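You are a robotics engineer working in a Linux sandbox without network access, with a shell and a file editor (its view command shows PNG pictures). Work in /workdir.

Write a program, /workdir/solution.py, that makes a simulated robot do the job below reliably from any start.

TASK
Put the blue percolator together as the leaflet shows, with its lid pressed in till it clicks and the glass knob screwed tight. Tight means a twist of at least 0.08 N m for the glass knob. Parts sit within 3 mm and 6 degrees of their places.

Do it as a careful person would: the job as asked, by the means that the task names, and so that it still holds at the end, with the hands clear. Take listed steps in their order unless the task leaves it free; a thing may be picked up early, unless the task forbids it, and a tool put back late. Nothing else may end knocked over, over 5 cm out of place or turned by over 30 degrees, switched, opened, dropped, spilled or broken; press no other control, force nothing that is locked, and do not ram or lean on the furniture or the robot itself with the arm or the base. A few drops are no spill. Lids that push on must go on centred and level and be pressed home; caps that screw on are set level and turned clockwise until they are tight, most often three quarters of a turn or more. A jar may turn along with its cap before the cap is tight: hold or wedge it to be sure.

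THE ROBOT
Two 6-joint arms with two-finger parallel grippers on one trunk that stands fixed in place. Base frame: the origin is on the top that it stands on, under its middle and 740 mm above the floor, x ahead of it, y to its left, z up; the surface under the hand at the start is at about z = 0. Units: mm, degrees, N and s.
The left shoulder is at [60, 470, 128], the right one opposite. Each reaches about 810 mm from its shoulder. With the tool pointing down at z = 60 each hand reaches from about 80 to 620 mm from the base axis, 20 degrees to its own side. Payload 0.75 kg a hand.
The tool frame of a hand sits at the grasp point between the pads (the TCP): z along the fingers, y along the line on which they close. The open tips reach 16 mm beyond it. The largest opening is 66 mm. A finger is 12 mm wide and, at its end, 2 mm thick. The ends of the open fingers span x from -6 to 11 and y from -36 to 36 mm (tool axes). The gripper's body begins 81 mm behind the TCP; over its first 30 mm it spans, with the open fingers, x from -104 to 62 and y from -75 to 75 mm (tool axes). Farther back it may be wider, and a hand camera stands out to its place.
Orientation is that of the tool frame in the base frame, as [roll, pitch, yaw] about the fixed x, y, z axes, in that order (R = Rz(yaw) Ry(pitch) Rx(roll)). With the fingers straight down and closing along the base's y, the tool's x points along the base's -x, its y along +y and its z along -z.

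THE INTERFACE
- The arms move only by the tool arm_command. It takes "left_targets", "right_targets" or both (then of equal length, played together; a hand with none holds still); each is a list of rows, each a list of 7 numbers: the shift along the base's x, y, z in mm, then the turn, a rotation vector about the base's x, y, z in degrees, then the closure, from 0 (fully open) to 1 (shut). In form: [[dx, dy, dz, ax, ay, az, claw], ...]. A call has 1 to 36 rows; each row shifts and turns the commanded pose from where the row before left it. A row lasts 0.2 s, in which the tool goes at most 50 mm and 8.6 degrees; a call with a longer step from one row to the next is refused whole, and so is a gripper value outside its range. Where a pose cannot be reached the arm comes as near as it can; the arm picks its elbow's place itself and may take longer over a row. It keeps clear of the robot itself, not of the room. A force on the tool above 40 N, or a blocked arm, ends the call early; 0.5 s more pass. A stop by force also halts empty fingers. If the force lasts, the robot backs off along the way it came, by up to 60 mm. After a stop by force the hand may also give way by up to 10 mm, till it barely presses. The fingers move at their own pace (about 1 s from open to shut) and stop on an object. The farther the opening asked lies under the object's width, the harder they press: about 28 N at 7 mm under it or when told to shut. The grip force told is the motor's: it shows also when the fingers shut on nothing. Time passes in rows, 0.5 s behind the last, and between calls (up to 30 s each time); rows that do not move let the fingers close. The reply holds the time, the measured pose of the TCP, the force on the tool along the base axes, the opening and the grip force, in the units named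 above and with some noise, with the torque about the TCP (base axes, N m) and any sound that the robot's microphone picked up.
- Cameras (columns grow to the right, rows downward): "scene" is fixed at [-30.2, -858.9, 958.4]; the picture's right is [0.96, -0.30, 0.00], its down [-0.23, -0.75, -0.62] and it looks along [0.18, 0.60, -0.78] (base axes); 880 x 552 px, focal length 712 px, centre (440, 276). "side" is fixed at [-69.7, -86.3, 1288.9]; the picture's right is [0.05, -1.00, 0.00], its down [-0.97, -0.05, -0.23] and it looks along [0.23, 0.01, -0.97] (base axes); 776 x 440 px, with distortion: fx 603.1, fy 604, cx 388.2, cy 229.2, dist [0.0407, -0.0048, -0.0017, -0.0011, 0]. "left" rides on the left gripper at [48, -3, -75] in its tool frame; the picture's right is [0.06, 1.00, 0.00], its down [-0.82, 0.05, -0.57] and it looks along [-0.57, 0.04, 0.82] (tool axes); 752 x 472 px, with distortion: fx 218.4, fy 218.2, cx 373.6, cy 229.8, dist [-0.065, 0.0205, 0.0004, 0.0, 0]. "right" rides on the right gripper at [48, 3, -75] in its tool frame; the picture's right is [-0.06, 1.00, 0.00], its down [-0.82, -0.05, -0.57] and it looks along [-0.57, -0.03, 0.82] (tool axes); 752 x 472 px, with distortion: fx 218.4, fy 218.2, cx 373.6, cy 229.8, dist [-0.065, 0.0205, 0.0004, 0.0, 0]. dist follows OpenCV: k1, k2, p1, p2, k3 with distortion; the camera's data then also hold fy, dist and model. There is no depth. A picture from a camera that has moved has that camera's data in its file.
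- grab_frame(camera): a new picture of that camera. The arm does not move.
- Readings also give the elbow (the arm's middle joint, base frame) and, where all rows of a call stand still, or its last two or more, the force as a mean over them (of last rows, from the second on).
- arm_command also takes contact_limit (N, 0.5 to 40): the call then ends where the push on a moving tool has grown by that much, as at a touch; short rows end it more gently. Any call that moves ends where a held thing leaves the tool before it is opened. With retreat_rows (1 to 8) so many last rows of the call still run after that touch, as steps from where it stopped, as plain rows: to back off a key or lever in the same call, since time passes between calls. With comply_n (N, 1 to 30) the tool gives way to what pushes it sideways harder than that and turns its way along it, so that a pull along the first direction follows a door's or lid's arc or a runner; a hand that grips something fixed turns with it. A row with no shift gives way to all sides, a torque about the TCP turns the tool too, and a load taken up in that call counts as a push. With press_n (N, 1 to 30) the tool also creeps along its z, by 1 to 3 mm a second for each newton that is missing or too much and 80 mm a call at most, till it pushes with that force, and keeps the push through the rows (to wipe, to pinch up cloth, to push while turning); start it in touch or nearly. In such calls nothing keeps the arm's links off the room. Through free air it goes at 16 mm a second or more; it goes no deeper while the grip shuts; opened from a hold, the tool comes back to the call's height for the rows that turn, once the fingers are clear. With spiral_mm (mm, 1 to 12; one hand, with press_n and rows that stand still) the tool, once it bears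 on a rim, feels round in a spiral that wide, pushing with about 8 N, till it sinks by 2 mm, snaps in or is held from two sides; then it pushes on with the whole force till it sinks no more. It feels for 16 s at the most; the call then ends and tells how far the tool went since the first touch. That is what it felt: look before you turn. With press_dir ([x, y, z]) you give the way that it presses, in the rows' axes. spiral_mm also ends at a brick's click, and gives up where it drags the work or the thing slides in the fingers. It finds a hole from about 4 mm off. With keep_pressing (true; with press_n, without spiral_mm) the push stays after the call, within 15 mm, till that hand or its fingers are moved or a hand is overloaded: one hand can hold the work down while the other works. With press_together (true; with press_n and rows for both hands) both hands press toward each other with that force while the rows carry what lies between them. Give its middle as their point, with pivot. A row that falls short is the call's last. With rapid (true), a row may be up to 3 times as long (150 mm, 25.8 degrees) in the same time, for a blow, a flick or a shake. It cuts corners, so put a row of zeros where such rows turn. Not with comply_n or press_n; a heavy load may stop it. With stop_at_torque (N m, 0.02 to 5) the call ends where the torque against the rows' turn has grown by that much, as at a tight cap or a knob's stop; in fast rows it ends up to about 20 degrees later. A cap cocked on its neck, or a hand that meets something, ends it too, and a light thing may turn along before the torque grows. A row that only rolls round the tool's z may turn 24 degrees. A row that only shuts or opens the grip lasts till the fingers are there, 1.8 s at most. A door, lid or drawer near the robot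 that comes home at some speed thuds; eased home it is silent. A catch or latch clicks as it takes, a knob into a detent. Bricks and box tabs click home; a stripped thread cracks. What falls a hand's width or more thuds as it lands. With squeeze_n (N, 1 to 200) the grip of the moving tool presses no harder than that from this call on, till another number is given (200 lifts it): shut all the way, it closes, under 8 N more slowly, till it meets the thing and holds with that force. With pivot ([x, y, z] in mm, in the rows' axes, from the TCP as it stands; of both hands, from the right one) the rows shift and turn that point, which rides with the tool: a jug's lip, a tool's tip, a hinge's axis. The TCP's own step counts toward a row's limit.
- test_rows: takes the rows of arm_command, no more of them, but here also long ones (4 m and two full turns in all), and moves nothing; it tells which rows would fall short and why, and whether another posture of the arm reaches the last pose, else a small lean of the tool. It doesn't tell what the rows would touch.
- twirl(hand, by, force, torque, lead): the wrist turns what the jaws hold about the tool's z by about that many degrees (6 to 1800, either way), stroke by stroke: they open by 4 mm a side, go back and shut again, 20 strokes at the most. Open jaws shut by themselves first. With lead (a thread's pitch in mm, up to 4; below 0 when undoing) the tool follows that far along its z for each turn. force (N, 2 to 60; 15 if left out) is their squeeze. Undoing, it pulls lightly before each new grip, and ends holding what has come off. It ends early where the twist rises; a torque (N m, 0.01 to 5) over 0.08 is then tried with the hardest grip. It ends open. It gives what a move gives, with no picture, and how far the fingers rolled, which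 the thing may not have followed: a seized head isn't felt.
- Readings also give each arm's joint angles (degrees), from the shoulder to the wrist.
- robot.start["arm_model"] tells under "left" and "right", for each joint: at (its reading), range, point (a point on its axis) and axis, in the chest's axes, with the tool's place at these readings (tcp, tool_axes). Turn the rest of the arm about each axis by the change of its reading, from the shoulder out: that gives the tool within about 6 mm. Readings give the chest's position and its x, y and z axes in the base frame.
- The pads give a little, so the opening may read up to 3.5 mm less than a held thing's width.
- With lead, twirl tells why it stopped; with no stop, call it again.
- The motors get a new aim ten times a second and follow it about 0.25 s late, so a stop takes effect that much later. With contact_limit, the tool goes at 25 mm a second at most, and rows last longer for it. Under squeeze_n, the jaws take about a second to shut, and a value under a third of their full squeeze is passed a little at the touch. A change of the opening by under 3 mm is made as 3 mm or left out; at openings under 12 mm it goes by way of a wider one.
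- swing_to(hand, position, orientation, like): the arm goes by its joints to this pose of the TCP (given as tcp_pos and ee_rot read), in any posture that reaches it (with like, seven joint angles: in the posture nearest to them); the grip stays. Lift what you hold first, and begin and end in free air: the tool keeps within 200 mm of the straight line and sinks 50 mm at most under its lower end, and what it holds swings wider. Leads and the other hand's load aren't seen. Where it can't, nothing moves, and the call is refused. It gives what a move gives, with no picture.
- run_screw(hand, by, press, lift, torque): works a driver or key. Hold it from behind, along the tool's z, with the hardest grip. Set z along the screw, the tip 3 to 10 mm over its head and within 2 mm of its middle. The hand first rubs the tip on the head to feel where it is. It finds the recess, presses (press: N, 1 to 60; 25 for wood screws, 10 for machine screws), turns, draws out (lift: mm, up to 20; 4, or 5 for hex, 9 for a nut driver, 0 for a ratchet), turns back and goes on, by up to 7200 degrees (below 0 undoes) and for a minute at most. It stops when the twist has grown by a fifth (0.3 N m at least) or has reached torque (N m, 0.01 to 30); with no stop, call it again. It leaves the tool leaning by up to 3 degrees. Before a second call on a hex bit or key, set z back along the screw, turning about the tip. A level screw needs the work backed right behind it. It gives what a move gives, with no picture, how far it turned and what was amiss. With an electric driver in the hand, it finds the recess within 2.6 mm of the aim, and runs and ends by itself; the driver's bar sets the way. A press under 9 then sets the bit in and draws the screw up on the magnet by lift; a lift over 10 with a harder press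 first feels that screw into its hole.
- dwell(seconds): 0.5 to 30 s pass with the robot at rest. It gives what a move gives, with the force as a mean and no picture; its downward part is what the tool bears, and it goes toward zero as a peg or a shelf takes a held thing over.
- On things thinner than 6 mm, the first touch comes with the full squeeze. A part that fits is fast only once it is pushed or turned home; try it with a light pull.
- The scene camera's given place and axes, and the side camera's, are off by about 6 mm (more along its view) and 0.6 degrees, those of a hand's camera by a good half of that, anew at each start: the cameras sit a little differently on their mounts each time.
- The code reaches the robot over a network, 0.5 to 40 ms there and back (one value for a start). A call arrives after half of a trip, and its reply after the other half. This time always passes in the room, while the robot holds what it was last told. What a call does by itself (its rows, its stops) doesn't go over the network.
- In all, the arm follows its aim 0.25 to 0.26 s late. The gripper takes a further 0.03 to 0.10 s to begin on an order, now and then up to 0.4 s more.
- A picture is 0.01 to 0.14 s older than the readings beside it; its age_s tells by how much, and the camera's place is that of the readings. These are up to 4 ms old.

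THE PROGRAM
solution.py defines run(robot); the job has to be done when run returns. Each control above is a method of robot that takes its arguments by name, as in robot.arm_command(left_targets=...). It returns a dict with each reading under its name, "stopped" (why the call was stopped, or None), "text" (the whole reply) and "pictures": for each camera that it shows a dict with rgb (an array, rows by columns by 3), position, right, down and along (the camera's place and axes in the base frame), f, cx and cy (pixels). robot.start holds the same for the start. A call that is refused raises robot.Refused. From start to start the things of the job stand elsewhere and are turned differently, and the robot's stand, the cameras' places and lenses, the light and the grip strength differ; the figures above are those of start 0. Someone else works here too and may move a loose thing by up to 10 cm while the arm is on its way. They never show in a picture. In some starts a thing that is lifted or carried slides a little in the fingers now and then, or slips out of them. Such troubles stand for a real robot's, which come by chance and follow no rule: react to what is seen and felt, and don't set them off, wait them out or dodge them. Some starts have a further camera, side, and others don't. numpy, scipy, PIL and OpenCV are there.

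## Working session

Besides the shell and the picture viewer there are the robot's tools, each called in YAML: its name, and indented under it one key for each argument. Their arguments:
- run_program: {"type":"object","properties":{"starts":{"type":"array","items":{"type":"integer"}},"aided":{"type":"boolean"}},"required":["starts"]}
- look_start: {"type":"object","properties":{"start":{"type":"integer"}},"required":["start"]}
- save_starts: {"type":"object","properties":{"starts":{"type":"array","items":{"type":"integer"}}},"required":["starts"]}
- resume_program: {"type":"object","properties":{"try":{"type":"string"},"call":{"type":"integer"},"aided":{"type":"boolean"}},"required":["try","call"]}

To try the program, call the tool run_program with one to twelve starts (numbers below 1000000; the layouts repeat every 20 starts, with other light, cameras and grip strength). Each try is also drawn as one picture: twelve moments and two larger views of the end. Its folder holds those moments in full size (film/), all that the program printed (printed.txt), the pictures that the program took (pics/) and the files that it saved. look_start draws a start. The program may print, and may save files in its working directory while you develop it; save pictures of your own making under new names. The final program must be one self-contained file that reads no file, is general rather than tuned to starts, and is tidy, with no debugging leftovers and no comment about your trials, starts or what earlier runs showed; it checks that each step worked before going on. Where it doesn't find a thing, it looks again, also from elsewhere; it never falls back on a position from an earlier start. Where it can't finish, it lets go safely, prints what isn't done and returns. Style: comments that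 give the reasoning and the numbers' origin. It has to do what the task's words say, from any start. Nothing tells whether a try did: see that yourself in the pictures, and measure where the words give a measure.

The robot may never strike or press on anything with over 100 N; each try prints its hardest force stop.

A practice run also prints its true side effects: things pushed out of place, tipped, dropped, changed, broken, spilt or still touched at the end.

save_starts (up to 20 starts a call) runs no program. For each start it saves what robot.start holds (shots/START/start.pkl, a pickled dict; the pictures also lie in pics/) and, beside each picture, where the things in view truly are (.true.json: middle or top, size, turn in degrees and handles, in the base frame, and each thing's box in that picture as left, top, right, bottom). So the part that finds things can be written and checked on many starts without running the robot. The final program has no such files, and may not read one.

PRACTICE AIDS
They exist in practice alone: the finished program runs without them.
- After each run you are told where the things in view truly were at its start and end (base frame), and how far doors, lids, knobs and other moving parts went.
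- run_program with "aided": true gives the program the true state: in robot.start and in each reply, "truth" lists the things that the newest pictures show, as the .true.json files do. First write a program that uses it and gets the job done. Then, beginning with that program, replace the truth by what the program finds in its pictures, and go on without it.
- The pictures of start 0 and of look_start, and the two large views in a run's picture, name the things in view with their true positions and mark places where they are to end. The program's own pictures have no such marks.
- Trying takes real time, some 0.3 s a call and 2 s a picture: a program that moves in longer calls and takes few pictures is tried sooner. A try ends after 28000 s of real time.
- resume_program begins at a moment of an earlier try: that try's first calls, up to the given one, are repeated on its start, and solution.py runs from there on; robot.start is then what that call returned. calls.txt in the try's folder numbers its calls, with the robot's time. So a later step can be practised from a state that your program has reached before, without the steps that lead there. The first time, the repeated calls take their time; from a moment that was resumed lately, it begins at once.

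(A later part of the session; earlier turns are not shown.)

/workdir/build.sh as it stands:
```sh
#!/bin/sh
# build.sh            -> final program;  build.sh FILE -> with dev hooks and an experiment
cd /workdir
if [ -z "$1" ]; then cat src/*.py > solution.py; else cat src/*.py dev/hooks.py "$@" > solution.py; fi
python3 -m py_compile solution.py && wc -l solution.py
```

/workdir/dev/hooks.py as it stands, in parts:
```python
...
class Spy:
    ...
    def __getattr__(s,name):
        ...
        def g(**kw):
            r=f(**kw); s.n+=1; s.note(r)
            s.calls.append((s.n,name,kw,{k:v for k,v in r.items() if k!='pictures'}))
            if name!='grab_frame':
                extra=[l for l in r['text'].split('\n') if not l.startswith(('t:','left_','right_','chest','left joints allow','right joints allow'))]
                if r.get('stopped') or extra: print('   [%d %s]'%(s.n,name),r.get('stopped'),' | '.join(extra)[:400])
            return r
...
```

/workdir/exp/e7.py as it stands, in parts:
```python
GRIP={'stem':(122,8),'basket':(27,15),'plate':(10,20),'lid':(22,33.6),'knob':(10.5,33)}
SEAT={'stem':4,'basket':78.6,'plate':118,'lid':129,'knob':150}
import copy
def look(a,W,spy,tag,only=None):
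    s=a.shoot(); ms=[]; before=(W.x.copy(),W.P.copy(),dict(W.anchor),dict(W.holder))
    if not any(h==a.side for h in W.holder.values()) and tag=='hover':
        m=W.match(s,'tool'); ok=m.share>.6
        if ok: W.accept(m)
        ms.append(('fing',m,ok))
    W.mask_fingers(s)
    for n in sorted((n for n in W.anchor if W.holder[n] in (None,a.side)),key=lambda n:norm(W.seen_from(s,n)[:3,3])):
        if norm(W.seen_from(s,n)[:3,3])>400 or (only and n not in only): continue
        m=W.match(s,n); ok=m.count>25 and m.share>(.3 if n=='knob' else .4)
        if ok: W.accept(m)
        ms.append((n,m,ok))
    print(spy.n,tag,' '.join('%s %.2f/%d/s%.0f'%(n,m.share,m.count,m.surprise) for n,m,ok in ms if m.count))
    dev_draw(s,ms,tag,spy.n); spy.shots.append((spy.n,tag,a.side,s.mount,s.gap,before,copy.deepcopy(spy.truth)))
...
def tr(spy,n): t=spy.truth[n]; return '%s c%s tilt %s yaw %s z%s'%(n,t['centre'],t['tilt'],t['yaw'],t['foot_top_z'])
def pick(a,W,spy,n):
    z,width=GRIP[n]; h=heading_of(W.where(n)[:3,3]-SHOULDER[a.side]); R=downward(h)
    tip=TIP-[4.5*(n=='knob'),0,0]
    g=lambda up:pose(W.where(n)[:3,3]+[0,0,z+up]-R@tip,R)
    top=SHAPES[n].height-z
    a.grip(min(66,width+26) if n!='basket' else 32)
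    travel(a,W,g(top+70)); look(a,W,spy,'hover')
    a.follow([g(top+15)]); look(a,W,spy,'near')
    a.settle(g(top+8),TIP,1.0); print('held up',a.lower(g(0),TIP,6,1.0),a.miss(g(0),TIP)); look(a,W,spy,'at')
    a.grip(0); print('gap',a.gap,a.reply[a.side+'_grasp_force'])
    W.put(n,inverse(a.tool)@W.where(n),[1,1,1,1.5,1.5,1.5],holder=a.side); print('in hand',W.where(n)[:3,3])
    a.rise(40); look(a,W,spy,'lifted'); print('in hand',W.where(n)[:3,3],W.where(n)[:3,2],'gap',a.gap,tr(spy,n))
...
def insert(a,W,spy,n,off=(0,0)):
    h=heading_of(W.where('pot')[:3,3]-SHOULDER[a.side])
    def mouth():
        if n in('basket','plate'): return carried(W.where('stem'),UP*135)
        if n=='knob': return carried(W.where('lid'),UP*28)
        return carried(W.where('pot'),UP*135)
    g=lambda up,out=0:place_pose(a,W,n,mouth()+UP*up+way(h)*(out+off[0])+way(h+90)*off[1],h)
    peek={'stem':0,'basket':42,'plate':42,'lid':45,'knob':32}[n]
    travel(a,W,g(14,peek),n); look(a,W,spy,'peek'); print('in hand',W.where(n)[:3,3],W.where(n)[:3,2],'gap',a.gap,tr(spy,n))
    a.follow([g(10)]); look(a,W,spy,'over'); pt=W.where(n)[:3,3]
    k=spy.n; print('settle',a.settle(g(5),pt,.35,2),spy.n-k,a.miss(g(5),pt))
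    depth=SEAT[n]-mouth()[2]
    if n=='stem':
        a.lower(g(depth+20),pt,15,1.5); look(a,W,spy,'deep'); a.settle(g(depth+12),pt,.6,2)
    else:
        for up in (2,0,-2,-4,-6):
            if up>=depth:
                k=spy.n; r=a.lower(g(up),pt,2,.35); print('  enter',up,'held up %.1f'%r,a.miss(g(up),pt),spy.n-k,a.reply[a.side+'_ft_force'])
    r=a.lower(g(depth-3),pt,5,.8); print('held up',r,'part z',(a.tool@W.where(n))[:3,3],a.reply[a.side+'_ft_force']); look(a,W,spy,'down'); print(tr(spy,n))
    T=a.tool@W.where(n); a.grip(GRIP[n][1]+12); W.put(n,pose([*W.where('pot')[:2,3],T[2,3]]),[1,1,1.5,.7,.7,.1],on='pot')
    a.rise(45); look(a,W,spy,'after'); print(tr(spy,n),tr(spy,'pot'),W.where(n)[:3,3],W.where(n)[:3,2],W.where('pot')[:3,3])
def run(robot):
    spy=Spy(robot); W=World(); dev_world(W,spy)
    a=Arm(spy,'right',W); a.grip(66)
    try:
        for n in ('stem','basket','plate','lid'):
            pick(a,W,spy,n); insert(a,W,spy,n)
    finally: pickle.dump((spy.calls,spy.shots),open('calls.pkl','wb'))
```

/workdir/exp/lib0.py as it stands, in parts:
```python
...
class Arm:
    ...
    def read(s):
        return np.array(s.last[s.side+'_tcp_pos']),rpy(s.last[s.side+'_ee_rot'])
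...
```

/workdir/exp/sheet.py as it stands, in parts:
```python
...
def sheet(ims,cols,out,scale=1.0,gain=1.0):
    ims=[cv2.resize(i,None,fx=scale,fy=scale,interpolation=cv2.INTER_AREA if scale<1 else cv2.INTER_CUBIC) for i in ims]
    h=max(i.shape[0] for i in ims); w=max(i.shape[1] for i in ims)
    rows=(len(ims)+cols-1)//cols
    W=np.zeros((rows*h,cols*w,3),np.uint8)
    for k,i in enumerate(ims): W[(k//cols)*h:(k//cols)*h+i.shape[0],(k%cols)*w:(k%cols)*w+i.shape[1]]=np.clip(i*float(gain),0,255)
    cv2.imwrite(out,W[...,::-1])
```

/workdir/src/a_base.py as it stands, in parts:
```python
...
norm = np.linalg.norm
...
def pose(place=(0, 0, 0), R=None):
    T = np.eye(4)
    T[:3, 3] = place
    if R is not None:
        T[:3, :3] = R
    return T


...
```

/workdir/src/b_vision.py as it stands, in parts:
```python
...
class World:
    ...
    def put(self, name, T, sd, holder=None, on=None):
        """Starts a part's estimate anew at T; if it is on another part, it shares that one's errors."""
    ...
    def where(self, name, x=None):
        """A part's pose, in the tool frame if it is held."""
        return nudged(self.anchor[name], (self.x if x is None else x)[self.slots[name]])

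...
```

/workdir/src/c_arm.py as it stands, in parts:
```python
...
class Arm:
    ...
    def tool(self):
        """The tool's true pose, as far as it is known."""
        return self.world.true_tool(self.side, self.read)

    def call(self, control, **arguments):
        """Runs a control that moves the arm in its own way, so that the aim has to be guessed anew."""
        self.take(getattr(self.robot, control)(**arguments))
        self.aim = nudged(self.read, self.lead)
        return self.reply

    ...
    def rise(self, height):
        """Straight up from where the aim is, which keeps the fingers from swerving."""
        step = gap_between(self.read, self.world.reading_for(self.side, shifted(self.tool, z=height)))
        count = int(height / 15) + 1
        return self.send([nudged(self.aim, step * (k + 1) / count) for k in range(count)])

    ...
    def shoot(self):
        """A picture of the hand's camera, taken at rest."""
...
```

run_program:
  starts: [13]
  aided: true

```text
start 13: the program ran to its end; ended at 193 s after 225 calls; force stops 0; side effects: none; picture: runs/011_start13/film.png
truly, at the start (base frame, mm): percolator pot middle [57.0, -263.0, 68.0], turned 173.0 degrees; pump stem middle [239.0, -82.0, 68.0], turned -136.0 degrees; percolator basket middle [145.0, -62.0, 23.0], turned 83.0 degrees; spreader plate middle [178.0, 45.0, 9.0], turned 129.0 degrees; percolator lid middle [328.0, -304.0, 14.0], turned -142.0 degrees; glass knob middle [302.0, -593.0, 15.0], turned -49.0 degrees; leaflet middle [509.0, -462.0, 133.0], turned -97.0 degrees
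truly, at the end (base frame, mm): percolator pot middle [57.0, -263.0, 68.0], turned 173.0 degrees; pump stem middle [59.0, -263.0, 72.0], turned -111.0 degrees; percolator basket middle [59.0, -263.0, 98.0], turned 95.0 degrees; spreader plate middle [59.0, -263.0, 125.0], turned 143.0 degrees; percolator lid middle [59.0, -263.0, 143.0], turned -80.0 degrees; glass knob middle [302.0, -593.0, 15.0], turned -49.0 degrees
k plate 0.46/98/s1 basket 0.69/106/s0 stem 0.70/49/s4 pot 0.75/69/s4 lid 0.71/58/s1
in hand [ 5.35  0.   25.99] [-0.03 -0.02 -1.  ] gap 19.0 plate c[58.0, -220.0, 165.0] tilt 2 yaw 143.0 z[155.0, 175.0]
140 over plate 0.36/98/s1 basket 0.63/70/s2 pot 0.68/112/s2 lid 0.61/135/s0
settle True 16 [ 0.14 -0.32 -1.7 ]
  enter 2 held up 0.4 [ 0.53 -0.09 -0.42] 4 [-0.3, 1.6, 4.5]
  enter 0 held up -0.1 [0.39 0.17 0.13] 2 [0.3, 1.2, 4.1]
  enter -2 held up 0.2 [-0.14 -0.67 -0.23] 1 [-1.1, 0.8, 4.2]
  enter -4 held up -1.5 [-0.36  0.14  1.45] 2 [-0.8, 1.9, 3.6]
  enter -6 held up 0.5 [-0.36  0.14 -0.55] 0 [-0.8, 1.9, 3.6]
held up 0.5196629611485264 part z [  52.79 -257.22  115.52] [0.5, 0.7, 7.1]
171 down plate 0.25/77/s4 basket 0.56/22/s1 stem 0.49/31/s7 pot 0.80/116/s1 lid 0.74/62/s1
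plate c[59.0, -263.0, 125.0] tilt 2 yaw 143.0 z[115.0, 135.0]
175 after plate 0.65/111/s2 basket 0.35/16/s1 stem 0.45/28/s0 pot 0.73/140/s1 lid 0.67/158/s1
plate c[59.0, -263.0, 125.0] tilt 0 yaw 143.0 z[116.0, 133.0] pot c[57.0, -263.0, 68.0] tilt 0 yaw 173.0 z[0.0, 135.0] [  52.42 -257.99  116.9 ] [-0.   -0.01  1.  ] [  52.54 -258.05    0.04]
179 hover fing 0.90/90/s8 lid 0.60/166/s10
182 near lid 0.60/155/s5
held up -0.19250937583504069 [-1.57  0.2   0.19]
192 at lid 0.60/150/s2
gap 33.2 21.5
in hand [ 5.17  0.89 37.21]
196 lifted lid 0.66/130/s2
in hand [ 5.26 -0.11 37.66] [ 0.02 -0.   -1.  ] gap 33.2 lid c[323.0, -308.0, 46.0] tilt 1 yaw -141.0 z[31.0, 61.0]
199 peek lid 0.63/130/s1 plate 0.81/32/s6 pot 0.86/45/s4
in hand [ 5.32 -0.11 37.61] [ 0.02 -0.   -1.  ] gap 33.2 lid c[58.0, -218.0, 163.0] tilt 1 yaw -82.0 z[148.0, 177.0]
202 over lid 0.62/130/s0
settle True 1 [ 0.26 -0.06 -1.66]
  enter 2 held up 0.5 [ 0.23  0.45 -0.53] 3 [0.1, 3.3, 3.5]
  enter 0 held up -0.1 [ 0.16 -0.82  0.07] 2 [-1.1, 0.9, 3.9]
  enter -2 held up -0.5 [0.07 0.57 0.51] 2 [-0.6, 2.2, 3.1]
  enter -4 held up -0.9 [-0.26  0.05  0.88] 2 [-0.1, 0.5, 5.1]
  enter -6 held up 0.7 [-0.07 -0.56 -0.67] 3 [0.6, 1.1, 11.8]
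   [219 arm_command] None heard: snap
held up -0.21013704453940818 part z [  52.21 -258.73  125.79] [-1.6, 3.7, 15.7]
221 down lid 0.18/81/s1 plate 0.88/15/s1 stem 0.38/19/s16 pot 0.30/86/s20
lid c[59.0, -263.0, 143.0] tilt 0 yaw -80.0 z[129.0, 157.0]
225 after lid 0.60/151/s4 plate 0.74/23/s2 stem 0.52/26/s20
lid c[59.0, -263.0, 143.0] tilt 0 yaw -80.0 z[129.0, 157.0] pot c[57.0, -263.0, 68.0] tilt 0 yaw 173.0 z[0.0, 135.0] [  52.51 -259.42  128.32] [ 0.   -0.01  1.  ] [  52.32 -259.48    0.03]
```

```bash
cd /workdir
head -60 runs/011_start13/printed.txt | cut -c1-230; cat > dev/sh.py <<'EOF'
import sys,glob,cv2
sys.path.insert(0,'/workdir/exp'); from sheet import sheet
run=sorted(glob.glob('/workdir/runs/'+sys.argv[1]+'*'))[-1]; F=sorted(glob.glob(run+'/dbg/*.jpg'))
sel=sys.argv[2:]
if sel and '-' in sel[0]: a,b=map(int,sel[0].split('-')); F=[f for f in F if a<=int(f[-8:-4])<=b]
elif sel: F=[f for f in F if str(int(f[-8:-4])) in sel]
cols=1 if len(F)==1 else 2 if len(F)<=4 else 3 if len(F)<=9 else 4
sheet([cv2.imread(f)[...,::-1] for f in F],cols,'/workdir/tmp/a.png',scale=min(1,1.5/cols)); print(len(F))
EOF
python3 dev/sh.py 011 0-75
```

```text
5 hover fing 0.97/90/s8 stem 0.54/131/s4 basket 0.62/225/s2 plate 0.56/17/s0 lid 0.77/23/s1
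8 near stem 0.55/131/s4 basket 0.72/223/s2
held up 0.6599321778559073 [-0.15  0.09 -0.66]
17 at stem 0.53/133/s1 basket 0.74/223/s1
gap 7.6 20.3
in hand [  5.77   0.07 138.77]
21 lifted stem 0.66/104/s0 basket 0.71/223/s1 plate 0.48/86/s0
in hand [  5.88  -0.05 138.23] [-0.01  0.   -1.  ] gap 7.6 stem c[238.0, -84.0, 96.0] tilt 1 yaw -136.0 z[28.0, 164.0]
24 peek stem 0.50/105/s5 pot 0.71/166/s5
in hand [  6.05  -0.04 137.2 ] [-0.01  0.   -1.  ] gap 7.6 stem c[67.0, -260.0, 226.0] tilt 0 yaw -111.0 z[158.0, 294.0]
27 over stem 0.48/105/s3 pot 0.76/174/s2
settle True 2 [-0.22 -0.29 -1.29]
40 deep stem 0.60/105/s1 pot 0.71/119/s15 lid 0.68/100/s3
held up 0.367119012254733 part z [  53.38 -257.36    1.37] [1.5, 2.6, 12.9]
47 down stem 0.31/105/s0 pot 0.76/102/s2 lid 0.74/64/s3
stem c[59.0, -262.0, 72.0] tilt 0 yaw -111.0 z[4.0, 139.0]
51 after stem 0.42/129/s2 pot 0.72/128/s1 basket 0.72/23/s5 lid 0.57/152/s0
stem c[59.0, -262.0, 72.0] tilt 0 yaw -111.0 z[4.0, 139.0] pot c[57.0, -263.0, 68.0] tilt 0 yaw 173.0 z[0.0, 135.0] [  52.88 -259.09    2.73] [-0.01 -0.    1.  ] [  52.44 -259.18    0.01]
55 hover fing 0.90/90/s13 basket 0.64/216/s2 plate 0.56/140/s5
58 near basket 0.58/185/s0 plate 0.48/140/s3
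held up 0.3819498884660213 [ 0.06 -1.5  -0.38]
71 at basket 0.52/168/s64 plate 0.44/140/s3
gap 13.6 21.5
in hand [ 0.28  0.05 38.  ]
75 lifted basket 0.42/139/s6 plate 0.71/101/s5
in hand [-1.3  -0.06 39.93] [-0.02  0.   -1.  ] gap 13.6 basket c[144.0, -66.0, 48.0] tilt 1 yaw 82.0 z[25.0, 71.0]
78 peek basket 0.43/138/s0 stem 0.35/131/s3 pot 0.74/88/s9 lid 0.65/92/s1
in hand [-1.25  0.01 39.9 ] [-0.02  0.   -1.  ] gap 13.6 basket c[57.0, -223.0, 174.0] tilt 1 yaw 95.0 z[150.0, 197.0]
81 over basket 0.35/139/s0 stem 0.47/27/s0 pot 0.63/114/s2 lid 0.68/156/s0
settle True 7 [-0.13 -0.09 -0.1 ]
  enter 2 held up -1.3 [-0.2  -0.35  1.29] 4 [-0.2, 5.5, 2.7]
  enter 0 held up 0.0 [ 0.1   0.06 -0.  ] 1 [0.5, 5.8, 3.7]
  enter -2 held up 0.7 [ 0.08 -0.3  -0.68] 1 [0.0, 5.0, 3.5]
  enter -4 held up -0.2 [ 0.23 -0.03  0.17] 2 [0.3, 3.8, 3.1]
  enter -6 held up -0.2 [0.5  0.2  0.19] 1 [-0.1, 3.5, 3.5]
held up -0.28062881186258437 part z [  51.74 -258.72   75.32] [0.2, 0.6, 4.2]
112 down basket 0.44/115/s0 stem 0.33/45/s7 pot 0.72/103/s12 lid 0.88/34/s3
basket c[58.0, -264.0, 100.0] tilt 2 yaw 94.0 z[76.0, 124.0]
116 after basket 0.74/144/s1 stem 0.32/51/s4 pot 0.75/130/s2 lid 0.74/105/s0
basket c[59.0, -264.0, 98.0] tilt 0 yaw 96.0 z[76.0, 121.0] pot c[57.0, -263.0, 68.0] tilt 0 yaw 173.0 z[0.0, 135.0] [  52.5  -258.75   75.95] [0.   0.01 1.  ] [  52.46 -258.4     0.02]
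120 hover fing 0.92/90/s8 plate 0.57/139/s5
123 near plate 0.59/135/s5
held up 0.6724251976029834 [-0.21 -0.74 -0.67]
130 at plate 0.46/124/s3
gap 19.0 21.0
in hand [ 5.76  0.01 26.98]
134 lifted plate 0.62/98/s2
in hand [ 5.35  0.07 26.06] [-0.03 -0.02 -1.  ] gap 19.0 plate c[178.0, 41.0, 27.0] tilt 2 yaw 128.0 z[17.0, 37.0]
137 peek plate 0.46/98/s1 basket 0.69/106/s0 stem 0.70/49/s4 pot 0.75/69/s4 lid 0.71/58/s1
in hand [ 5.35  0.   25.99] [-0.03 -0.02 -1.  ] gap 19.0 plate c[58.0, -220.0, 165.0] tilt 2 yaw 143.0 z[155.0, 175.0]
140 over plate 0.36/98/s1 basket 0.63/70/s2 pot 0.68/112/s2 lid 0.61/135/s0
settle True 16 [ 0.14 -0.32 -1.7 ]
  enter 2 held up 0.4 [ 0.53 -0.09 -0.42] 4 [-0.3, 1.6, 4.5]
  enter 0 held up -0.1 [0.39 0.17 0.13] 2 [0.3, 1.2, 4.1]
  enter -2 held up 0.2 [-0.14 -0.67 -0.23] 1 [-1.1, 0.8, 4.2]
  enter -4 held up -1.5 [-0.36  0.14  1.45] 2 [-0.8, 1.9, 3.6]
  enter -6 held up 0.5 [-0.36  0.14 -0.55] 0 [-0.8, 1.9, 3.6]
held up 0.5196629611485264 part z [  52.79 -257.22  115.52] [0.5, 0.7, 7.1]
171 down plate 0.25/77/s4 basket 0.56/22/s1 stem 0.49/31/s7 pot 0.80/116/s1 lid 0.74/62/s1
plate c[59.0, -263.0, 125.0] tilt 2 yaw 143.0 z[115.0, 135.0]
13
```

View /workdir/tmp/a.png

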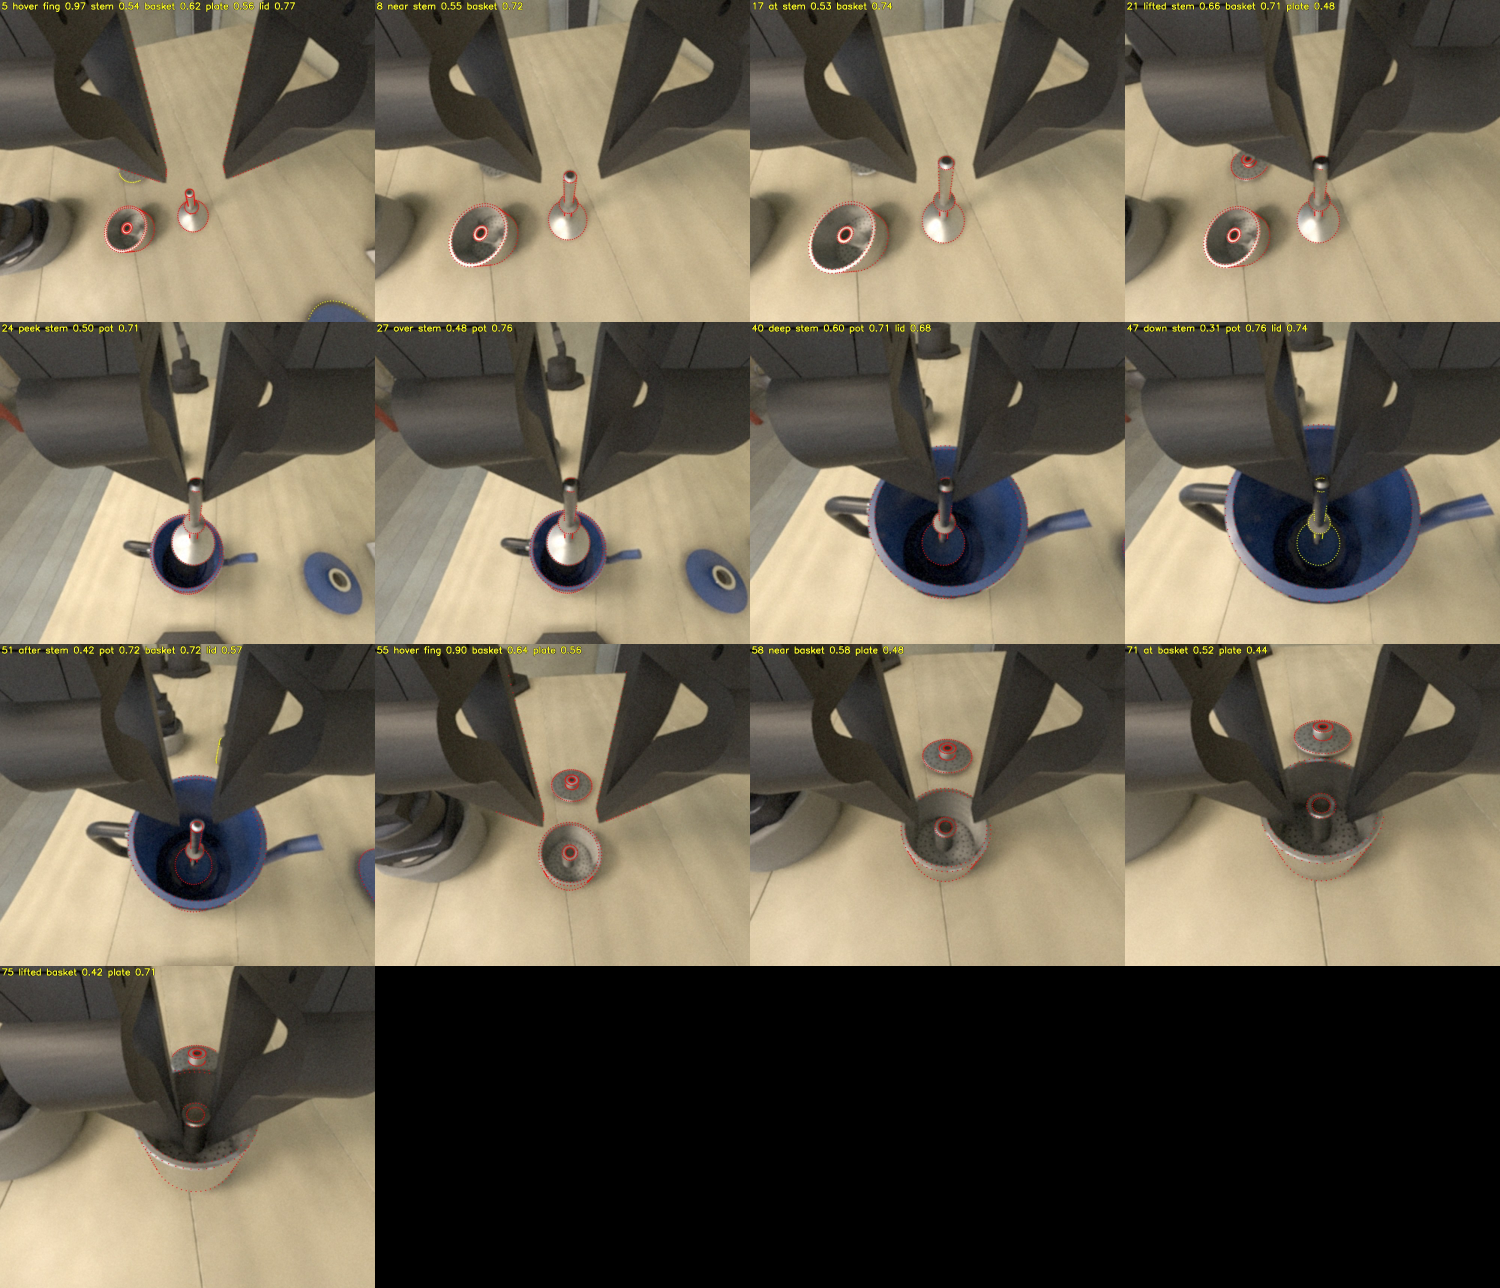

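```bash
cd /workdir && python3 dev/sh.py 011 71 78 81 116 137 140 175 199 225
```

```text
9
```

View /workdir/tmp/a.png

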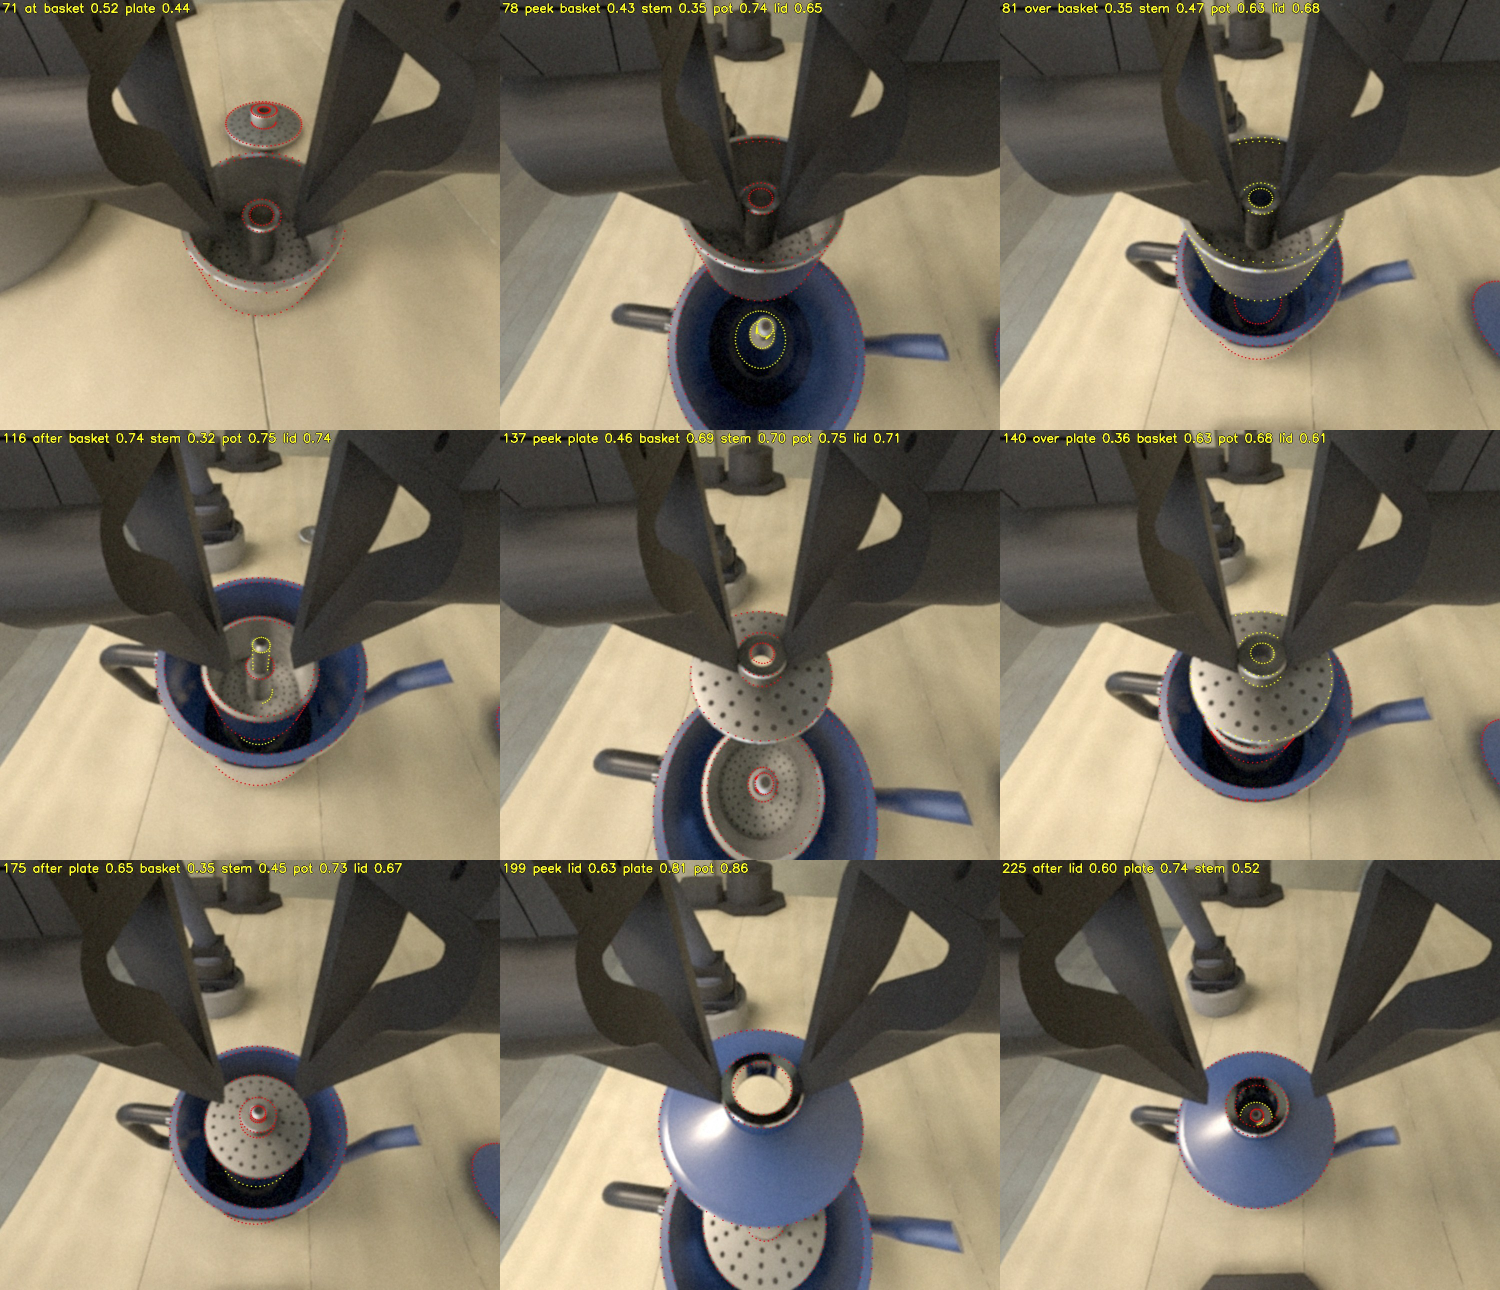

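```bash
cd /workdir && python3 - <<'EOF'
s=open('exp/e7.py').read()
s=s.replace("else 32)","else 25)").replace("'basket':(27,15)","'basket':(29,15)").replace("'basket':78.6,'plate':118","'basket':76,'plate':116")
s=s.replace("    T=a.tool@W.where(n); a.grip","    if n=='knob': return screw(a,W,spy)\n    T=a.tool@W.where(n); a.grip")
s=s.replace("'plate','lid'):","'plate','lid','knob'):")
s+='''
def screw(a,W,spy):
    def rep(t):
        print(t,spy.n,'tq',a.reply[a.side+'_wrist_torque'][2],'Fz',a.reply[a.side+'_ft_force'][2],'j6',a.reply[a.side+'_joint angles'][6],'z',a.read[2,3],'gap',a.gap); a.shoot(); print('    ',tr(spy,'knob'),'lid',spy.truth['lid']['yaw'],'pot',spy.truth['pot']['yaw'])
    rep('set')
    for k in range(12):
        a.call('twirl',hand=a.side,by=60,force=20,torque=0.12,lead=2); print(a.reply['text'].split('\\n')[0]); rep('twirl')
        if a.reply['stopped']: break
    look(a,W,spy,'end')
'''
open('exp/e7.py','w').write(s)
EOF
./build.sh exp/e7.py
```

```text
881 solution.py
```

run_program:
  starts: [13]
  aided: true

```text
start 13: the program ran to its end; ended at 267 s after 309 calls; force stops 0; side effects: none; picture: runs/012_start13/film.png
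truly, at the start (base frame, mm): percolator pot middle [57.0, -263.0, 68.0], turned 173.0 degrees; pump stem middle [239.0, -82.0, 68.0], turned -136.0 degrees; percolator basket middle [145.0, -62.0, 23.0], turned 83.0 degrees; spreader plate middle [178.0, 45.0, 9.0], turned 129.0 degrees; percolator lid middle [328.0, -304.0, 14.0], turned -142.0 degrees; glass knob middle [302.0, -593.0, 15.0], turned -49.0 degrees; leaflet middle [509.0, -462.0, 133.0], turned -97.0 degrees
truly, at the end (base frame, mm): percolator pot middle [57.0, -263.0, 68.0], turned 173.0 degrees; pump stem middle [59.0, -263.0, 72.0], turned -110.0 degrees; percolator basket middle [58.0, -263.0, 98.0], turned 93.0 degrees; spreader plate middle [58.0, -263.0, 125.0], turned 144.0 degrees; percolator lid middle [315.0, -221.0, 14.0], turned -136.0 degrees; glass knob middle [80.0, -251.0, 140.0], turned 5.0 degrees
and hold nothing fingers rolled: 0.0 | strokes: 0 | stopped: the jaws are shut, and hold nothing
t: 243.2
twirl 281 tq -0.02 Fz 3.9 j6 64.0 z 170.0 gap 0.0
     knob c[80.0, -251.0, 140.0] tilt 52 yaw 5.0 z[115.0, 166.0] lid -136.0 pot 173.0
   [284 twirl] the jaws are shut, and hold nothing fingers rolled: 0.0 | strokes: 0 | stopped: the jaws are shut, and hold nothing
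t: 246.0
twirl 284 tq -0.04 Fz 2.6 j6 64.0 z 170.0 gap 0.0
     knob c[80.0, -251.0, 140.0] tilt 52 yaw 5.0 z[115.0, 166.0] lid -136.0 pot 173.0
   [287 twirl] the jaws are shut, and hold nothing fingers rolled: 0.0 | strokes: 0 | stopped: the jaws are shut, and hold nothing
t: 248.8
twirl 287 tq -0.02 Fz 3.2 j6 64.0 z 170.0 gap 0.0
     knob c[80.0, -251.0, 140.0] tilt 52 yaw 5.0 z[115.0, 166.0] lid -136.0 pot 173.0
   [290 twirl] the jaws are shut, and hold nothing fingers rolled: 0.0 | strokes: 0 | stopped: the jaws are shut, and hold nothing
t: 251.7
twirl 290 tq -0.04 Fz 2.5 j6 64.0 z 170.0 gap 0.0
     knob c[80.0, -251.0, 140.0] tilt 52 yaw 5.0 z[115.0, 166.0] lid -136.0 pot 173.0
   [293 twirl] the jaws are shut, and hold nothing fingers rolled: 0.0 | strokes: 0 | stopped: the jaws are shut, and hold nothing
t: 254.5
twirl 293 tq -0.03 Fz 3.5 j6 64.0 z 170.0 gap 0.0
     knob c[80.0, -251.0, 140.0] tilt 52 yaw 5.0 z[115.0, 166.0] lid -136.0 pot 173.0
   [296 twirl] the jaws are shut, and hold nothing fingers rolled: 0.0 | strokes: 0 | stopped: the jaws are shut, and hold nothing
t: 257.3
twirl 296 tq -0.05 Fz 2.7 j6 64.0 z 170.0 gap 0.0
     knob c[80.0, -251.0, 140.0] tilt 52 yaw 5.0 z[115.0, 166.0] lid -136.0 pot 173.0
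   [299 twirl] the jaws are shut, and hold nothing fingers rolled: 0.0 | strokes: 0 | stopped: the jaws are shut, and hold nothing
t: 260.1
twirl 299 tq 0.0 Fz 3.3 j6 64.0 z 170.0 gap 0.0
     knob c[80.0, -251.0, 140.0] tilt 52 yaw 5.0 z[115.0, 166.0] lid -136.0 pot 173.0
   [302 twirl] the jaws are shut, and hold nothing fingers rolled: 0.0 | strokes: 0 | stopped: the jaws are shut, and hold nothing
t: 263.0
twirl 302 tq 0.0 Fz 3.1 j6 64.0 z 169.9 gap 0.0
     knob c[80.0, -251.0, 140.0] tilt 52 yaw 5.0 z[115.0, 166.0] lid -136.0 pot 173.0
   [305 twirl] the jaws are shut, and hold nothing fingers rolled: 0.0 | strokes: 0 | stopped: the jaws are shut, and hold nothing
t: 265.8
twirl 305 tq -0.02 Fz 3.1 j6 64.0 z 169.9 gap 0.0
     knob c[80.0, -251.0, 140.0] tilt 52 yaw 5.0 z[115.0, 166.0] lid -136.0 pot 173.0
309 end knob 0.11/35/s0 lid 0.61/37/s5 pot 0.85/89/s4
```

```bash
cd /workdir && sed -n '/hover fing.*knob/,$p' runs/012_start13/printed.txt | cut -c1-330 | head -80
```

```text
227 hover fing 0.92/90/s5 knob 0.34/100/s1
230 near knob 0.31/101/s3
held up 0.31730989708009716 [ 0.04  0.72 -0.32]
238 at knob 0.26/94/s3
gap 32.0 21.0
in hand [ 0.23  0.72 26.51]
242 lifted knob 0.28/70/s3
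in hand [ 0.23  0.72 26.51] [-0.01 -0.01 -1.  ] gap 32.0 knob c[297.0, -590.0, 47.0] tilt 1 yaw -49.0 z[32.0, 63.0]
245 peek knob 0.42/70/s2 lid 0.19/120/s19 plate 0.44/36/s8 stem 0.65/28/s1 pot 0.84/111/s2
in hand [ 0.49  0.16 26.45] [ 0.02 -0.02 -1.  ] gap 32.0 knob c[59.0, -233.0, 182.0] tilt 1 yaw 70.0 z[167.0, 198.0]
248 over knob 0.30/70/s1 lid 0.59/64/s7 pot 0.72/59/s4
settle True 11 [-0.23 -0.17  1.38]
  enter 2 held up -0.6 [ 0.61 -0.15  0.59] 3 [-0.5, 2.1, 3.5]
  enter 0 held up 0.1 [ 0.65 -0.4  -0.09] 1 [-0.5, 3.0, 4.2]
  enter -2 held up 0.5 [ 0.25 -0.24 -0.47] 1 [-1.4, 1.5, 3.2]
  enter -4 held up 0.6 [ 0.05  0.1  -0.58] 1 [-0.5, 1.9, 3.5]
held up 0.06470586698318925 part z [  51.77 -258.91  147.06] [-1.0, 2.3, 3.2]
269 down knob 0.41/70/s0 lid 0.82/34/s1 pot 0.77/76/s0
knob c[59.0, -261.0, 161.0] tilt 1 yaw 70.0 z[146.0, 177.0]
set 269 tq 0.0 Fz 3.9 j6 4.2 z 172.0 gap 32.0
     knob c[59.0, -261.0, 161.0] tilt 1 yaw 70.0 z[146.0, 177.0] lid -136.0 pot 173.0
   [272 twirl] None fingers rolled: 60.0 | strokes: 1
t: 234.0
twirl 272 tq 0.02 Fz 2.2 j6 64.0 z 170.2 gap 49.0
     knob c[80.0, -251.0, 140.0] tilt 52 yaw 5.0 z[115.0, 166.0] lid -136.0 pot 173.0
   [275 twirl] the jaws are shut, and hold nothing fingers rolled: 0.0 | strokes: 0 | stopped: the jaws are shut, and hold nothing
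t: 237.5
twirl 275 tq -0.04 Fz 3.8 j6 64.0 z 170.0 gap 0.0
     knob c[80.0, -251.0, 140.0] tilt 52 yaw 5.0 z[115.0, 166.0] lid -136.0 pot 173.0
   [278 twirl] the jaws are shut, and hold nothing fingers rolled: 0.0 | strokes: 0 | stopped: the jaws are shut, and hold nothing
t: 240.3
twirl 278 tq -0.05 Fz 3.8 j6 64.0 z 170.0 gap 0.0
     knob c[80.0, -251.0, 140.0] tilt 52 yaw 5.0 z[115.0, 166.0] lid -136.0 pot 173.0
   [281 twirl] the jaws are shut, and hold nothing fingers rolled: 0.0 | strokes: 0 | stopped: the jaws are shut, and hold nothing
t: 243.2
twirl 281 tq -0.02 Fz 3.9 j6 64.0 z 170.0 gap 0.0
     knob c[80.0, -251.0, 140.0] tilt 52 yaw 5.0 z[115.0, 166.0] lid -136.0 pot 173.0
   [284 twirl] the jaws are shut, and hold nothing fingers rolled: 0.0 | strokes: 0 | stopped: the jaws are shut, and hold nothing
t: 246.0
twirl 284 tq -0.04 Fz 2.6 j6 64.0 z 170.0 gap 0.0
     knob c[80.0, -251.0, 140.0] tilt 52 yaw 5.0 z[115.0, 166.0] lid -136.0 pot 173.0
   [287 twirl] the jaws are shut, and hold nothing fingers rolled: 0.0 | strokes: 0 | stopped: the jaws are shut, and hold nothing
t: 248.8
twirl 287 tq -0.02 Fz 3.2 j6 64.0 z 170.0 gap 0.0
     knob c[80.0, -251.0, 140.0] tilt 52 yaw 5.0 z[115.0, 166.0] lid -136.0 pot 173.0
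   [290 twirl] the jaws are shut, and hold nothing fingers rolled: 0.0 | strokes: 0 | stopped: the jaws are shut, and hold nothing
t: 251.7
twirl 290 tq -0.04 Fz 2.5 j6 64.0 z 170.0 gap 0.0
     knob c[80.0, -251.0, 140.0] tilt 52 yaw 5.0 z[115.0, 166.0] lid -136.0 pot 173.0
   [293 twirl] the jaws are shut, and hold nothing fingers rolled: 0.0 | strokes: 0 | stopped: the jaws are shut, and hold nothing
t: 254.5
twirl 293 tq -0.03 Fz 3.5 j6 64.0 z 170.0 gap 0.0
     knob c[80.0, -251.0, 140.0] tilt 52 yaw 5.0 z[115.0, 166.0] lid -136.0 pot 173.0
   [296 twirl] the jaws are shut, and hold nothing fingers rolled: 0.0 | strokes: 0 | stopped: the jaws are shut, and hold nothing
t: 257.3
twirl 296 tq -0.05 Fz 2.7 j6 64.0 z 170.0 gap 0.0
     knob c[80.0, -251.0, 140.0] tilt 52 yaw 5.0 z[115.0, 166.0] lid -136.0 pot 173.0
   [299 twirl] the jaws are shut, and hold nothing fingers rolled: 0.0 | strokes: 0 | stopped: the jaws are shut, and hold nothing
t: 260.1
twirl 299 tq 0.0 Fz 3.3 j6 64.0 z 170.0 gap 0.0
     knob c[80.0, -251.0, 140.0] tilt 52 yaw 5.0 z[115.0, 166.0] lid -136.0 pot 173.0
   [302 twirl] the jaws are shut, and hold nothing fingers rolled: 0.0 | strokes: 0 | stopped: the jaws are shut, and hold nothing
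t: 263.0
twirl 302 tq 0.0 Fz 3.1 j6 64.0 z 169.9 gap 0.0
     knob c[80.0, -251.0, 140.0] tilt 52 yaw 5.0 z[115.0, 166.0] lid -136.0 pot 173.0
   [305 twirl] the jaws are shut, and hold nothing fingers rolled: 0.0 | strokes: 0 | stopped: the jaws are shut, and hold nothing
t: 265.8
twirl 305 tq -0.02 Fz 3.1 j6 64.0 z 169.9 gap 0.0
     knob c[80.0, -251.0, 140.0] tilt 52 yaw 5.0 z[115.0, 166.0] lid -136.0 pot 173.0
309 end knob 0.11/35/s0 lid 0.61/37/s5 pot 0.85/89/s4
```

```bash
cd /workdir && grep -n -B2 -A26 'hover fing.* lid' runs/012_start13/printed.txt | sed -n '/plate c.*pot c/,$p' | cut -c1-240 | head -40; cat exp/e7.py | tail -20
```

```text
62-plate c[59.0, -262.0, 125.0] tilt 0 yaw 144.0 z[116.0, 133.0] pot c[57.0, -263.0, 68.0] tilt 0 yaw 173.0 z[0.0, 135.0] [  52.72 -257.52  116.34] [ 0.   -0.01  1.  ] [  52.19 -258.44    0.04]
63:184 hover fing 0.90/90/s8 lid 0.62/166/s17
64-187 near lid 0.07/155/s1
65-held up 0.04961611195385984 [ 0.42 -0.16 -0.05]
66-196 at lid 0.08/149/s3
67-gap 0.0 16.9
68-in hand [ 3.85 -0.25 36.92]
69-200 lifted lid 0.12/70/s12
70-in hand [ 3.85 -0.25 36.92] [-0. -0. -1.] gap 0.0 lid c[315.0, -221.0, 14.0] tilt 0 yaw -136.0 z[0.0, 28.0]
71-203 peek lid 0.09/96/s9 plate 0.77/34/s9 pot 0.80/45/s6
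72-in hand [ 3.85 -0.25 36.92] [-0. -0. -1.] gap 0.0 lid c[315.0, -221.0, 14.0] tilt 0 yaw -136.0 z[0.0, 28.0]
73-206 over lid 0.21/94/s17
74-settle True 1 [ 0.15  0.08 -1.34]
75-  enter 2 held up 0.4 [ 0.3  -0.02 -0.38] 4 [-0.3, 0.9, 3.4]
76-  enter 0 held up -0.0 [0.38 0.49 0.04] 1 [0.5, 0.2, 4.8]
77-  enter -2 held up 0.3 [ 0.43 -0.91 -0.26] 1 [0.6, 0.9, 3.9]
78-  enter -4 held up 0.5 [ 0.52  0.06 -0.47] 1 [-0.4, 2.0, 3.9]
79-  enter -6 held up 0.5 [ 0.31  0.36 -0.46] 1 [0.1, 1.5, 3.8]
80-held up 0.15233239283084288 part z [  51.91 -259.94  126.15] [0.0, 0.7, 5.3]
81-219 down lid 0.52/50/s4 pot 0.72/55/s0
82-lid c[315.0, -221.0, 14.0] tilt 0 yaw -136.0 z[0.0, 28.0]
83-223 after lid 0.22/79/s2 plate 0.41/30/s2 stem 0.52/26/s0 pot 0.79/74/s1
84-lid c[315.0, -221.0, 14.0] tilt 0 yaw -136.0 z[0.0, 28.0] pot c[57.0, -263.0, 68.0] tilt 0 yaw 173.0 z[0.0, 135.0] [  51.99 -259.79  125.62] [-0.  0.  1.] [  51.99 -259.79    0.03]
85-227 hover fing 0.92/90/s5 knob 0.34/100/s1
86-230 near knob 0.31/101/s3
87-held up 0.31730989708009716 [ 0.04  0.72 -0.32]
88-238 at knob 0.26/94/s3
89-gap 32.0 21.0
    r=a.lower(g(depth-3),pt,5,.8); print('held up',r,'part z',(a.tool@W.where(n))[:3,3],a.reply[a.side+'_ft_force']); look(a,W,spy,'down'); print(tr(spy,n))
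    if n=='knob': return screw(a,W,spy)
    T=a.tool@W.where(n); a.grip(GRIP[n][1]+12); W.put(n,pose([*W.where('pot')[:2,3],T[2,3]]),[1,1,1.5,.7,.7,.1],on='pot')
    a.rise(45); look(a,W,spy,'after'); print(tr(spy,n),tr(spy,'pot'),W.where(n)[:3,3],W.where(n)[:3,2],W.where('pot')[:3,3])
def run(robot):
    spy=Spy(robot); W=World(); dev_world(W,spy)
    a=Arm(spy,'right',W); a.grip(66)
    try:
        for n in ('stem','basket','plate','lid','knob'):
            pick(a,W,spy,n); insert(a,W,spy,n)
    finally: pickle.dump((spy.calls,spy.shots),open('calls.pkl','wb'))

def screw(a,W,spy):
    def rep(t):
        print(t,spy.n,'tq',a.reply[a.side+'_wrist_torque'][2],'Fz',a.reply[a.side+'_ft_force'][2],'j6',a.reply[a.side+'_joint angles'][6],'z',a.read[2,3],'gap',a.gap); a.shoot(); print('    ',tr(spy,'knob'),'lid',spy.truth['lid']['yaw'],'pot',spy.truth['pot']['yaw'])
    rep('set')
    for k in range(12):
        a.call('twirl',hand=a.side,by=60,force=20,torque=0.12,lead=2); print(a.reply['text'].split('\n')[0]); rep('twirl')
        if a.reply['stopped']: break
    look(a,W,spy,'end')
```

```bash
cd /workdir && python3 - <<'EOF'
s=open('exp/e7.py').read()
s=s.replace("look(a,W,spy,'near')\n","look(a,W,spy,'near')\n    if norm(np.array(spy.truth[n]['centre'][:2])-W.where(n)[:2,3])>20:\n        print('MOVED',tr(spy,n)); W.put(n,pose([*spy.truth[n]['centre'][:2],0]),[10,10,.05,.02,.02,.01]); a.rise(60); return pick(a,W,spy,n)\n")
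s=s.replace("print(a.reply['text'].split('\\n')[0]); ","")
s=s.replace("if a.reply['stopped']: break","if a.reply['stopped'] or 'stopped' in a.reply['text']: break")
s=s.replace("    s=a.shoot(); ms=[];","    s=a.shoot()\n    if tag=='near': spy.grab_frame(camera='side')\n    ms=[];")
open('exp/e7.py','w').write(s)
s=open('dev/hooks.py').read()
s=s.replace("""' | '.join(extra)[:400])""","""' | '.join(extra)[:300])""")
open('dev/hooks.py','w').write(s)
EOF
./build.sh exp/e7.py
```

```text
885 solution.py
```

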